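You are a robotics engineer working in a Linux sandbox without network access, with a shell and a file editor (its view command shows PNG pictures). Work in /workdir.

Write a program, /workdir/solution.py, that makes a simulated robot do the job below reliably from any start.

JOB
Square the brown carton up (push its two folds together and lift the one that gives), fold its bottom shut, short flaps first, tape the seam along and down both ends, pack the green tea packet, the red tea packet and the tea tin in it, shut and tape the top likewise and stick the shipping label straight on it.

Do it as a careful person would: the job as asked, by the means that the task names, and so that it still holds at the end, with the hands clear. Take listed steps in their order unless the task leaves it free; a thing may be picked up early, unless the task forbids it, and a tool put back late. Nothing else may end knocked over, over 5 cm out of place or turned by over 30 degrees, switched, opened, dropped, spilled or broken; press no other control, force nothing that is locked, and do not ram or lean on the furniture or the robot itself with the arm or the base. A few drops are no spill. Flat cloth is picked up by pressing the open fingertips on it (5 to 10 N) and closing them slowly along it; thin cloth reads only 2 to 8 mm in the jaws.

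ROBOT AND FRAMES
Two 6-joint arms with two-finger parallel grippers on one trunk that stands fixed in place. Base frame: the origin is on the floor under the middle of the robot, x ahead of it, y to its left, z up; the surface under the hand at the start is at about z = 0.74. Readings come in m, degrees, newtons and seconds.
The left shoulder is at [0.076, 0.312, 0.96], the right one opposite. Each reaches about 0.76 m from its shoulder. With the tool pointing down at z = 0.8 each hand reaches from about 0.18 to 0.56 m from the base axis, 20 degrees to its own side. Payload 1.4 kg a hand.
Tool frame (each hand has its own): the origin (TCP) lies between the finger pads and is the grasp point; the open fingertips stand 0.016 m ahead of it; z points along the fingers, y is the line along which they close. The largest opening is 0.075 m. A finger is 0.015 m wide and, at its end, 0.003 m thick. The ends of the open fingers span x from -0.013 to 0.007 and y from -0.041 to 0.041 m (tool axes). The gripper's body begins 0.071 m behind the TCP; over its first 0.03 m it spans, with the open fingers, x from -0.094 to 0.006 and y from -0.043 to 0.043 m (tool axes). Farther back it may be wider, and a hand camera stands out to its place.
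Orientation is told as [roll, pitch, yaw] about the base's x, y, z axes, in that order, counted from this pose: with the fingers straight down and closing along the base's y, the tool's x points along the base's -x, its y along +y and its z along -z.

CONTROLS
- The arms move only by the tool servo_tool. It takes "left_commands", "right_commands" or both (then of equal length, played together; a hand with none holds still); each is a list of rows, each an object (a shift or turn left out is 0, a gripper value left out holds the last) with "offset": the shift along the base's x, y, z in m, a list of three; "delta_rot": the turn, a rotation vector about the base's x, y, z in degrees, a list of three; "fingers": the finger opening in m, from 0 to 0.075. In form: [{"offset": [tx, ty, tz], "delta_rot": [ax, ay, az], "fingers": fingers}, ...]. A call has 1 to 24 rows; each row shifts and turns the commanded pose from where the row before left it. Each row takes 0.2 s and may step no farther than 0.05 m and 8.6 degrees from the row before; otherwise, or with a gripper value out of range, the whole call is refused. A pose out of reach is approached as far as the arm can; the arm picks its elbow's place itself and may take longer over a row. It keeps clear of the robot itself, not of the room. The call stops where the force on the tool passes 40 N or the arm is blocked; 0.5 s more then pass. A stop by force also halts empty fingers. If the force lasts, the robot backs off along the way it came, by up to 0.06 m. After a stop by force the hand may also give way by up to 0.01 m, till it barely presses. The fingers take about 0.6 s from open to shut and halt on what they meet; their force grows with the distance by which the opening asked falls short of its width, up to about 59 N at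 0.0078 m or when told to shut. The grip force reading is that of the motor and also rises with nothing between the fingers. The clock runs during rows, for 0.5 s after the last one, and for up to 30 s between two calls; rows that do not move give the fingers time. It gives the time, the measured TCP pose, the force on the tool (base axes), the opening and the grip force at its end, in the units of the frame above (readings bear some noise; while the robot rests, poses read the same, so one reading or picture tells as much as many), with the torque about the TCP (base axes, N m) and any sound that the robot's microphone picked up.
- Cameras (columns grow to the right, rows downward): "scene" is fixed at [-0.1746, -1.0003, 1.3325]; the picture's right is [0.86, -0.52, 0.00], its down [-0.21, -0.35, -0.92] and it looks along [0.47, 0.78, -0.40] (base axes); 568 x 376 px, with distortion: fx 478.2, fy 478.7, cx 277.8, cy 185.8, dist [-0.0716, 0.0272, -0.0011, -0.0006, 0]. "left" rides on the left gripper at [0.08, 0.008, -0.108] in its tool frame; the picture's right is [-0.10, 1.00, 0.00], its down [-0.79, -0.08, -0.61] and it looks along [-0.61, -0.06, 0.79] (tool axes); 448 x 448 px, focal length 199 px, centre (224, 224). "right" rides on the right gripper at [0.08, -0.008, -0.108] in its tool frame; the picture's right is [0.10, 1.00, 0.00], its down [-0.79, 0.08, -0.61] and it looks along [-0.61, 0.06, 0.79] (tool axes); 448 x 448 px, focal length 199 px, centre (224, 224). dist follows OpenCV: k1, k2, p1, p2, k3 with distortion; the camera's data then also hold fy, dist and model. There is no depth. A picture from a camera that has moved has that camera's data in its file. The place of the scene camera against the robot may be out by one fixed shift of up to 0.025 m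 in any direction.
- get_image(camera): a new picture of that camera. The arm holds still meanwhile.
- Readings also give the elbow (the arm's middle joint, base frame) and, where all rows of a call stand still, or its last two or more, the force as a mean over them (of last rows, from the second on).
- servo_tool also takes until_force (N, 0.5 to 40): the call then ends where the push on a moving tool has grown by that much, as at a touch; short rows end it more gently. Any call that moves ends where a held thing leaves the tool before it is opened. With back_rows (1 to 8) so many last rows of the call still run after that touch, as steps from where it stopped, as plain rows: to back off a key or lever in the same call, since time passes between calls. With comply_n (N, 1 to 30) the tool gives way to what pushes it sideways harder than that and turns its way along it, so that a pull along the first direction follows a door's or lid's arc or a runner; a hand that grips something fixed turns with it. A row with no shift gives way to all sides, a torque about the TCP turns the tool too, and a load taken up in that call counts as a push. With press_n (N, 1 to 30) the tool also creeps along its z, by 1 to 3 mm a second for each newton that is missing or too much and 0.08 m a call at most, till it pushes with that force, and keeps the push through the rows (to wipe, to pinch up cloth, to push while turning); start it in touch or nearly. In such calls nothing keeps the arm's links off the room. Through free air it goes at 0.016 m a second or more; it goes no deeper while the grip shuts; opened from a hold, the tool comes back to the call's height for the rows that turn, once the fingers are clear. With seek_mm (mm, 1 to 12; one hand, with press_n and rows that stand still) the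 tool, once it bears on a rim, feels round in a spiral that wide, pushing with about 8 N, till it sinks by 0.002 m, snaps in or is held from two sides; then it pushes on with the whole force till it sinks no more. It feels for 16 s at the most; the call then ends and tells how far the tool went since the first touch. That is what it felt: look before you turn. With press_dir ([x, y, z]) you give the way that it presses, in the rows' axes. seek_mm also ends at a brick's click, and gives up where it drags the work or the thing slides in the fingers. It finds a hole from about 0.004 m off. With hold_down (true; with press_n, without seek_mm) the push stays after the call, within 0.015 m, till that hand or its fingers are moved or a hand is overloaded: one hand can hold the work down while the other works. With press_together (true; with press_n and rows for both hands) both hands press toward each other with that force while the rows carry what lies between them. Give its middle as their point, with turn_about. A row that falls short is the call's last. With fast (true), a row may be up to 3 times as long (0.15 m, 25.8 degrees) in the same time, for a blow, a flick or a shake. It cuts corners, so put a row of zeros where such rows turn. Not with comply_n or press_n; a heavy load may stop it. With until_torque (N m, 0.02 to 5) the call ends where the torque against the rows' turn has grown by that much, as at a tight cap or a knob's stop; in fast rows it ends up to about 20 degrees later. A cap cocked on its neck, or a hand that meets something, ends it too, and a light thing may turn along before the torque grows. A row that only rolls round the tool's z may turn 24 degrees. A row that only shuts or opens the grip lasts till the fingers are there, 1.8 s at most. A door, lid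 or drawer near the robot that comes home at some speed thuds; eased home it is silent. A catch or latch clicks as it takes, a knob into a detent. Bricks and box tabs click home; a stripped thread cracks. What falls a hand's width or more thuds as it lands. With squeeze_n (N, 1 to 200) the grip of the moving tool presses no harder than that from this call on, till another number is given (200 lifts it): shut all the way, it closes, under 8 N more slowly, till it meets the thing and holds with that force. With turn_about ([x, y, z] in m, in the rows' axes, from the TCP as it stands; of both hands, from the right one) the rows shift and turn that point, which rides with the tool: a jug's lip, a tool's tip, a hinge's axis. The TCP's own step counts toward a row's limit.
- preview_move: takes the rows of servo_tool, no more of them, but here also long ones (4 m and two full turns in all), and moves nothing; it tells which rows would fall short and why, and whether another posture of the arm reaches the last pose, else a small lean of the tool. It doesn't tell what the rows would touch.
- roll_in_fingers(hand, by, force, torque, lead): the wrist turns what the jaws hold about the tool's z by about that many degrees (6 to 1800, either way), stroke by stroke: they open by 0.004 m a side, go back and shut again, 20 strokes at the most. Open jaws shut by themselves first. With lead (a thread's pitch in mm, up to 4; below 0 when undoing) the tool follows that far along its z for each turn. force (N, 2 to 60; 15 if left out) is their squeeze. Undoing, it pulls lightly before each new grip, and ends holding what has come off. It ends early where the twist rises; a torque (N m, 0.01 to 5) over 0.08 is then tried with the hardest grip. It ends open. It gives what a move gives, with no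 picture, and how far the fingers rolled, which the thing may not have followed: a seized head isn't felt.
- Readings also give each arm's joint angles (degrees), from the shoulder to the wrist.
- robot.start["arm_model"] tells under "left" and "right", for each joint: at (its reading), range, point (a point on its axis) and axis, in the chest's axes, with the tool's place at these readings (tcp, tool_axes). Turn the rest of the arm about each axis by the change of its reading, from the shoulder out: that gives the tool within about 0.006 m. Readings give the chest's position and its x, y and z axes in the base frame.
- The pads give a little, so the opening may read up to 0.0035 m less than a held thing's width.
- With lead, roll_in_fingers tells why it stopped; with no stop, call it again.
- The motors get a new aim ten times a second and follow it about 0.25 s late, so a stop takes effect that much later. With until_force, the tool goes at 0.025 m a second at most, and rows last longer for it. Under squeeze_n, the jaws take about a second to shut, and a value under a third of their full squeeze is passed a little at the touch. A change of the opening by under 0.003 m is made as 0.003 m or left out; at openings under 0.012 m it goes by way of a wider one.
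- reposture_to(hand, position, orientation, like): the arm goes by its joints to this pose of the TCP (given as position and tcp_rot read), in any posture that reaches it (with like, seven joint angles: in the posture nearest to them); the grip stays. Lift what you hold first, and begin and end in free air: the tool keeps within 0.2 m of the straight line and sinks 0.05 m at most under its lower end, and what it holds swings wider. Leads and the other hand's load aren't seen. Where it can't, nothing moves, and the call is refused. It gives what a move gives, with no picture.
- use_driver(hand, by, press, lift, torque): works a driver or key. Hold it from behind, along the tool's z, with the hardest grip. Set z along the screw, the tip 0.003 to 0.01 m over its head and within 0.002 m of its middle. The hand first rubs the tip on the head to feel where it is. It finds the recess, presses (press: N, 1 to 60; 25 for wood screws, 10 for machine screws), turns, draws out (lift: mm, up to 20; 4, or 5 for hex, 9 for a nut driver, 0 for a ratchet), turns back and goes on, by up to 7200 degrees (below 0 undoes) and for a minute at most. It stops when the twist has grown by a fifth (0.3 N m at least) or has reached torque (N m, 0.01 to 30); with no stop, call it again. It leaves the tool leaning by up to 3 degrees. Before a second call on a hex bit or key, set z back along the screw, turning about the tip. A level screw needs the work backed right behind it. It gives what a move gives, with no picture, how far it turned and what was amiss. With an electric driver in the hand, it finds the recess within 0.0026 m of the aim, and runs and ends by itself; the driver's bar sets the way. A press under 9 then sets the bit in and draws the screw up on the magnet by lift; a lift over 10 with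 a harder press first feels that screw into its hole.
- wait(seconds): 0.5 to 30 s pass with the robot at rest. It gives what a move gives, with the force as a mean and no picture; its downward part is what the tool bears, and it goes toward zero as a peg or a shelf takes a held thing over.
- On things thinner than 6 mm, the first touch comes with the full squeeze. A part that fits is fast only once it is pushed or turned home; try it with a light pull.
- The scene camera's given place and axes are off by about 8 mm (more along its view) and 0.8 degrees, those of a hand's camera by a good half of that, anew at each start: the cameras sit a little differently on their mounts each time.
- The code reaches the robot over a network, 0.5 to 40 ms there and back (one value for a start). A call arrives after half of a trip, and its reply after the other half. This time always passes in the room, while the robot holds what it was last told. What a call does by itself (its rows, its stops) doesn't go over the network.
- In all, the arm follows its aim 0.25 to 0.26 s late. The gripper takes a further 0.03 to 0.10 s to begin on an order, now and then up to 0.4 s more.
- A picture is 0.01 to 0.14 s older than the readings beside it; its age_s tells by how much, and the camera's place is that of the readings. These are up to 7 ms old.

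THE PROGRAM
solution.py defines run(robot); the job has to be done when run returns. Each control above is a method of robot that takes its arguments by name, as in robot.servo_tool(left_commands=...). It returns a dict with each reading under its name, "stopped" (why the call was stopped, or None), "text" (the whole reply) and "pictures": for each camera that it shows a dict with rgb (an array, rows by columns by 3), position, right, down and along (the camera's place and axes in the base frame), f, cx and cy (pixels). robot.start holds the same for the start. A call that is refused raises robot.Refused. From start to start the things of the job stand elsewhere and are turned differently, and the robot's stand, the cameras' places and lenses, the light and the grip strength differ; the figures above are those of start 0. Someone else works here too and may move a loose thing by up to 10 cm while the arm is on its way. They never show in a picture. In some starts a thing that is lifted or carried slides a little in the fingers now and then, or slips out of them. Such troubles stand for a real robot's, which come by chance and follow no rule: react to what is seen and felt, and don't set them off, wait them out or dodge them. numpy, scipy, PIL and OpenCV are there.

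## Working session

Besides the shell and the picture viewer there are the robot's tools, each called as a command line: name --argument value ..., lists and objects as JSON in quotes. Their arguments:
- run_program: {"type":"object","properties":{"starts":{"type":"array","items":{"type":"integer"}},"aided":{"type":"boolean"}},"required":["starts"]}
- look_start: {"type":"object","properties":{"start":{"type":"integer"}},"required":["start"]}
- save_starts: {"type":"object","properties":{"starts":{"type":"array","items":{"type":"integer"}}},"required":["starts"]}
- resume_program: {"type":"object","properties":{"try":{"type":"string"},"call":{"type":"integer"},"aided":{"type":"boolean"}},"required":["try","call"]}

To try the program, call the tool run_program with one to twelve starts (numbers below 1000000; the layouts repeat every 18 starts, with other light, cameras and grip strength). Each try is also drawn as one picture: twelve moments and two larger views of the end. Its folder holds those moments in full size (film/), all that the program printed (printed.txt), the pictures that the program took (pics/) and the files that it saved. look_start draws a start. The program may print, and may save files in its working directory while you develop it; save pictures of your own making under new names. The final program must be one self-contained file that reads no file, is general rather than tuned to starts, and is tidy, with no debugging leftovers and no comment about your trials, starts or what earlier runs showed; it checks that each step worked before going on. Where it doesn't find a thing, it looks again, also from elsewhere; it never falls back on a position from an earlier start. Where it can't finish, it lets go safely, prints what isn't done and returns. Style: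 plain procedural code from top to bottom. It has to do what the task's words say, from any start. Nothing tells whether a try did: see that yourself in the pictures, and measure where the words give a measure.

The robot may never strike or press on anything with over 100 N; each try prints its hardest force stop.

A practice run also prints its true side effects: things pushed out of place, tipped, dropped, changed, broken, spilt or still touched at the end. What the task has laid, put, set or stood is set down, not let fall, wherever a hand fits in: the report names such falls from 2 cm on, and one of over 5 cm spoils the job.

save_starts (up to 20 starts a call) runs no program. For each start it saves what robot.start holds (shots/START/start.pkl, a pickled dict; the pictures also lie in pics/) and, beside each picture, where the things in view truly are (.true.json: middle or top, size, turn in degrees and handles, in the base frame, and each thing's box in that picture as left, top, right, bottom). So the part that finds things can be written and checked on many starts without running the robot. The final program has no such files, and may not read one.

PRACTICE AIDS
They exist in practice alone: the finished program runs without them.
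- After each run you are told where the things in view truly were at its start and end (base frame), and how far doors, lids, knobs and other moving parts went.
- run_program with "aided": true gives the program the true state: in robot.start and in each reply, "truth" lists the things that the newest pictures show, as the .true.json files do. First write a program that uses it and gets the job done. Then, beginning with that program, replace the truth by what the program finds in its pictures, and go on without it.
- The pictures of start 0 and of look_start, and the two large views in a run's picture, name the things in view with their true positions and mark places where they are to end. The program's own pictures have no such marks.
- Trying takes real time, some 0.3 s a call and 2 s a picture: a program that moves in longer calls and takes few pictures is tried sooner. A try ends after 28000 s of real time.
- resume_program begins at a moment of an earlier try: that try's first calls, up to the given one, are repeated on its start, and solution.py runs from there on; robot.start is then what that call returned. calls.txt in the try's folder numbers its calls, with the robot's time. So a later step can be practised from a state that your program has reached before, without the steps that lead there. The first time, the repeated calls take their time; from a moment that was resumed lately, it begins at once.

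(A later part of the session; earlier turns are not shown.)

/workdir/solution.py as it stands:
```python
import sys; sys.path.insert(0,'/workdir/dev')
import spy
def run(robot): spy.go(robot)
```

```bash
cd /workdir && ls -t pics | head; ls dev; grep -l -i "sheet\|instr" runs/00*/solution.py runs/01*/solution.py 2>/dev/null; ls runs/001_start0/pics | head -30; cat runs/041_start0/solution.py | cut -c1-200; cut -c1-150 runs/041_start0/notes.txt | head -14
```

```text
a.png
b.png
r0.png
s0.png
m1.png
m0.png
__pycache__
all.sh
build.sh
col.py
dry.py
fake.py
job.py
kin.py
layouts_old.pkl
lg.sh
lib.py
main.py
mont.py
nt.sh
ortho.py
s1.py
s2.py
s3.py
s4.py
s5.py
s6.py
see.py
spy.py
vis.py
import sys; sys.path.insert(0,'/workdir/dev')
from job import *
def lab(tag):
    t=G.truth.get('shipping label',{}); note(tag,brief('left'),G.last['left_finger_gap'],{k:v for k,v in t.items() if k not in('name','box')})
def run(robot):
    init(robot)
    note(G.truth.get('label feeder'))
    L=np.array([0.548,0.162,0.823]); R=aim(78,-5,90); P=L-0.039*X
    t=tip(P-0.04*X,R,0.03); move(left=t); settle(left=t); pic('left'); lab('before')
    E=G.cmd['left'][0]-t[0]
    move(left=rel('left',0.04*X),v=0.008); pic('left'); lab('at')
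    move(left=(None,None,0.0)); move(left=(None,None,0.0)); pic('left'); lab('shut')
    for k in range(4):
        move(left=rel('left',[-0.02,0,0.01]),v=0.004); lab('pull')
    pic('left'); move(left=rel('left',[-0.03,0,0.08]),v=0.01); pic('left'); pic('scene'); lab('up')
[0] resumed (np.float64(0.0011643650760993557), '/workdir/runs/040_start0/rec.jsonl')
[0] {'name': 'label feeder', 'centre': [0.574, 0.162, 0.785], 'size': [0.12, 0.118, 0.075], 'yaw': -91.0, 'tilt': 0, 'foot_top_z': [0.748, 0.823]}
[0]   !! out of range left [0.4534 0.1634 0.8263] [ 78.   0. -95.] [-36.1617  49.69   146.6502 -92.3904 120.4075  82.834 ]ls: cannot access 'runs/001_start0/pics': No such file or directory
```

```bash
cd /workdir && cat runs/042_start0/solution.py | cut -c1-200; cut -c1-190 runs/042_start0/notes.txt | head -14; ls runs/053_start5/pics | head -20; python - <<'E'
import cv2
im=cv2.imread('/workdir/shots/0/pics/000_scene.png')[85:215,325:495]
cv2.imwrite('/workdir/pics/a.png',cv2.resize(im,None,fx=5,fy=5,interpolation=cv2.INTER_CUBIC))
E
```

```text
import sys; sys.path.insert(0,'/workdir/dev')
from job import *
def lab(tag):
    t=G.truth.get('shipping label',{}); note(tag,brief('left'),G.last['left_finger_gap'],{k:v for k,v in t.items() if k not in('name','box')})
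def run(robot):
    init(robot)
    note(G.truth.get('label feeder'))
    L=np.array([0.548,0.162,0.823]); R=aim(68,0,90); P=L-0.041*X-0.002*Z
    t=tip(P-0.04*X,R,0.03); move(left=t); settle(left=t); pic('left'); lab('before')
    E=G.cmd['left'][0]-t[0]
    move(left=rel('left',0.04*X),v=0.008); pic('left'); lab('at')
    move(left=(None,None,0.0)); move(left=(None,None,0.0)); pic('left'); lab('shut')
    for k in range(4):
        move(left=rel('left',[-0.02,0,0.01]),v=0.004); lab('pull')
    pic('left'); move(left=rel('left',[-0.03,0,0.08]),v=0.01); pic('left'); pic('scene'); lab('up')
[0] resumed (np.float64(0.0011643650760993557), '/workdir/runs/040_start0/rec.jsonl')
[0] {'name': 'label feeder', 'centre': [0.574, 0.162, 0.785], 'size': [0.12, 0.118, 0.075], 'yaw': -91.0, 'tilt': 0, 'foot_top_z': [0.748, 0.823]}
[3] before l tip=[0.4658 0.1618 0.8185] r=[ 68   0 -90] F=[-2  2  2] 0.03 {'centre': [0.548, 0.162, 0.823], 'size': [0.076, 0.114, 0.0], 'yaw': -91.0, 'tilt': 0, 'foot_top_z': [0.822, 0.824]
[5] at l tip=[0.5066 0.1624 0.8196] r=[ 68  -1 -90] F=[-2  1  2] 0.03 {'centre': [0.548, 0.162, 0.823], 'size': [0.076, 0.114, 0.0], 'yaw': -91.0, 'tilt': 0, 'foot_top_z': [0.822, 0.824]}
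[8] shut l tip=[0.5117 0.1611 0.8314] r=[ 70   0 -90] F=[-4  0  6] 0.0004 {'centre': [0.551, 0.162, 0.83], 'size': [0.076, 0.114, 0.0], 'yaw': -90.0, 'tilt': 0, 'foot_top_z': [0.823, 0.837]}
[9] pull l tip=[0.4883 0.1615 0.8276] r=[ 68   0 -91] F=[ 2  0 -5] 0.0 {'centre': [0.518, 0.165, 0.842], 'size': [0.076, 0.114, 0.0], 'yaw': -91.0, 'tilt': 45, 'foot_top_z': [0.815, 0.869]}
[10] pull l tip=[0.4664 0.1607 0.8369] r=[ 67   0 -91] F=[ 2 -1 -3] 0.0004 {'centre': [0.507, 0.163, 0.832], 'size': [0.076, 0.114, 0.0], 'yaw': -91.0, 'tilt': 3, 'foot_top_z': [0.823, 0.841
[11] pull l tip=[0.4478 0.1605 0.8475] r=[ 67   0 -91] F=[ 2  1 -4] 0.0004 {'centre': [0.488, 0.163, 0.837], 'size': [0.076, 0.114, 0.0], 'yaw': -91.0, 'tilt': 14, 'foot_top_z': [0.823, 0.85
[12] pull l tip=[0.428  0.1608 0.8583] r=[ 67   0 -91] F=[ 1 -1 -3] 0.0004 {'centre': [0.467, 0.164, 0.843], 'size': [0.076, 0.114, 0.0], 'yaw': -91.0, 'tilt': 21, 'foot_top_z': [0.823, 0.86
[16] up l tip=[0.3987 0.1601 0.9393] r=[ 67   0 -91] F=[ 1  2 -3] 0.0004 {'centre': [0.43, 0.163, 0.911], 'size': [0.076, 0.114, 0.0], 'yaw': -91.0, 'tilt': 37, 'foot_top_z': [0.879, 0.942]}
000_left.json
000_left.png
000_right.json
000_right.png
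000_scene.json
000_scene.png
001_left.json
001_left.png
002_right.json
002_right.png
007_right.json
007_right.png
008_scene.json
008_scene.png
011_right.json
011_right.png
016_right.json
016_right.png
021_right.json
021_right.png
```

View /workdir/pics/a.png

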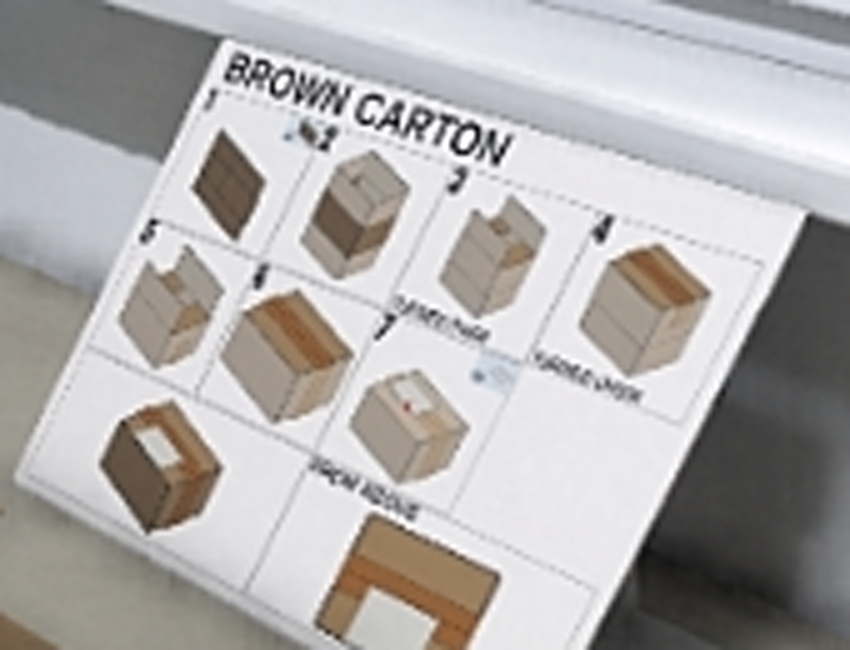

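```bash
cd /workdir && cat runs/038_start0/solution.py | cut -c1-220; cut -c1-140 runs/038_start0/notes.txt | grep -v "box " | head -40; sed -n 1,12p dev/mont.py
```

```text
import sys; sys.path.insert(0,'/workdir/dev')
from job import *
def run(robot):
    init(robot)
    shift2((0.42,-0.16),128,dict(left=45,right=62),phi=35)
    c,a,f=standing(); psi=np.degrees(np.arctan2(a[1],a[0]))
    fetch_gun()
    hold_flaps2(c,a,F=11)
    G.dq=np.radians([0.3,-0.2,0.6,-2.9,-1.8,0.7])
    c0=c; c=c-0.017*f
    def st(tag):
        d=rollerpos()-c0; note(tag,'s %.3f f %.3f z %.3f'%(d@a,d@f,d[2]),gunstate().split('] ',1)[1]); boxnote()
    stroke1(c,a,85)
    move(left=[rel('left',[0,0,0.02]),rel('left',0.01*a+0.04*Z,0.0)],v=0.01); boxnote('left off')
    R=aim(52,-100,-70); P=c0+0.06*a+0.056*f+0.054*Z
    t=tip(P+0.02*Z,R); move(left=jpath('left',tip(P+0.05*Z,R),t)); settle(left=t); E=G.cmd['left'][0]-t[0]
    w=push('left',P,R,-12*Z); move(left=(w[0]+E,w[1]),v=0.01); hands('holding'); pic('scene'); pic('left')
    for s,al in ((0.01,65),(0.04,55),(0.07,45),(0.095,40)):
        move(right=gun_to(c+s*a+0.064*Z,psi,al,-7*Z),v=0.008); st(s)
    pic('scene')
[0] resumed (np.float64(0.00010000000000000026), '/workdir/runs/027_start0/rec.jsonl')
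[16] roller=[ 0.6418 -0.492   0.9089] al=114.0 lean=87.9 F=[ 0.2 -0.7 -6.4] T=[0.49, -0.503, 0.912],3 0.0218
[20] held l tip=[ 0.3865 -0.1219  0.9251] r=[  0 -46 -51] F=[-2  3 18] r tip=[ 0.4535 -0.5304  0.8961] r=[   0   20 -153] F=[ 1  0 -6]
[25] settled [ 0.3 -0.4  1.1 -3.6 -0.6  0.9] roller=[ 0.5117 -0.2966  0.8686] al=83.9 lean=-0.7 F=[ 4.7 -2.6 -2. ] T=[0.536, -0.333, 1.012],
[26] 2 roller=[ 0.4965 -0.2677  0.8701] al=83.8 lean=-1.9 F=[ 5.7 -3.6 -2.9] T=[0.519, -0.309, 1.013],93
[27]   HEARD rip ['heard']
[27] 5 roller=[ 0.4955 -0.2644  0.8699] al=84.3 lean=-1.9 F=[ 2.7 -5.4 -5.3] T=[0.519, -0.309, 1.013],93
[28]   HEARD rip ['heard']
[28] 0.02 roller=[ 0.4975 -0.2608  0.8912] al=85.1 lean=-2.5 F=[ 2.8 -4.9 -7.8] T=[0.521, -0.308, 1.034],93
[29]   HEARD rip ['heard']
[29] 0.04 roller=[ 0.4985 -0.2619  0.911 ] al=85.0 lean=-2.5 F=[ 0.  -2.  -5.9] T=[0.522, -0.308, 1.054],93
[30]   HEARD rip ['heard']
[30] 0.054 roller=[ 0.4928 -0.2489  0.9294] al=82.0 lean=-3.3 F=[ 5.  -1.4  0.1] T=[0.51, -0.288, 1.074],94
[32] -0.118 roller=[ 0.5004 -0.2736  0.9326] al=92.3 lean=-1.8 F=[-4.5  1.5 -8.2] T=[0.536, -0.329, 1.07],93
[33] -0.105 roller=[ 0.4773 -0.2523  0.9284] al=85.9 lean=-0.6 F=[ 4.6 -2.1 -0.6] T=[0.505, -0.294, 1.071],92
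[34]   HEARD rip ['heard']
[34] -0.08 roller=[ 0.47   -0.2341  0.9308] al=74.6 lean=-1.7 F=[ 3.8 -0.6  3.2] T=[0.477, -0.256, 1.079],93
[35]   HEARD rip ['heard']
[35] -0.05 roller=[ 0.4533 -0.2148  0.9314] al=73.6 lean=-1.7 F=[ 2.5 -1.8  4.1] T=[0.459, -0.235, 1.079],92
[36]   HEARD rip ['heard']
[36] -0.02 roller=[ 0.4354 -0.1906  0.9319] al=73.9 lean=-1.9 F=[ 2.1 -0.4  1.6] T=[0.442, -0.211, 1.079],92
[42] holding l tip=[ 0.4299 -0.082   0.9199] r=[-50 -14 -23] F=[-2  3 15] r tip=[ 0.4426 -0.1801  1.1217] r=[-39 -65  75] F=[2 0 3]
[45]   HEARD rip ['heard']
[45] 0.01 s 0.015 f -0.001 z 0.067 al=66.2 lean=-3.0 F=[1.5 0.6 3.5] T=[0.405, -0.162, 1.081],93
[46]   HEARD rip ['heard']
[46] 0.04 s 0.052 f -0.000 z 0.068 al=57.5 lean=-3.8 F=[-0.9  0.3  3.6] T=[0.368, -0.117, 1.079],94
[47]   HEARD rip, rip ['heard']
[47] 0.07 s 0.081 f -0.003 z 0.066 al=47.6 lean=-3.6 F=[ 1.6 -0.3  4.5] T=[0.334, -0.076, 1.072],94
[48]   HEARD rip ['heard']
[48] 0.095 s 0.101 f -0.008 z 0.066 al=41.5 lean=-2.5 F=[ 0.5 -2.2  3.9] T=[0.312, -0.05, 1.065],93
import sys,cv2,glob,numpy as np,os
# mont.py run pattern [cols] [scale] [x0 y0 x1 y1] ; pattern may be comma list of indexes
run=sorted(glob.glob(f'/workdir/runs/{sys.argv[1]}*'))[-1]
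fs=[]
for pat in sys.argv[2].split(','):
    fs+=sorted(glob.glob(f'{run}/{pat}' if '/' in pat or pat.endswith('g') else f'{run}/pics/{pat}*.png'))
cols=int(sys.argv[3]) if len(sys.argv)>3 else 3
sc=float(sys.argv[4]) if len(sys.argv)>4 else 1
ims=[]
for f in fs:
    im=cv2.imread(f)
    if len(sys.argv)>5:
```

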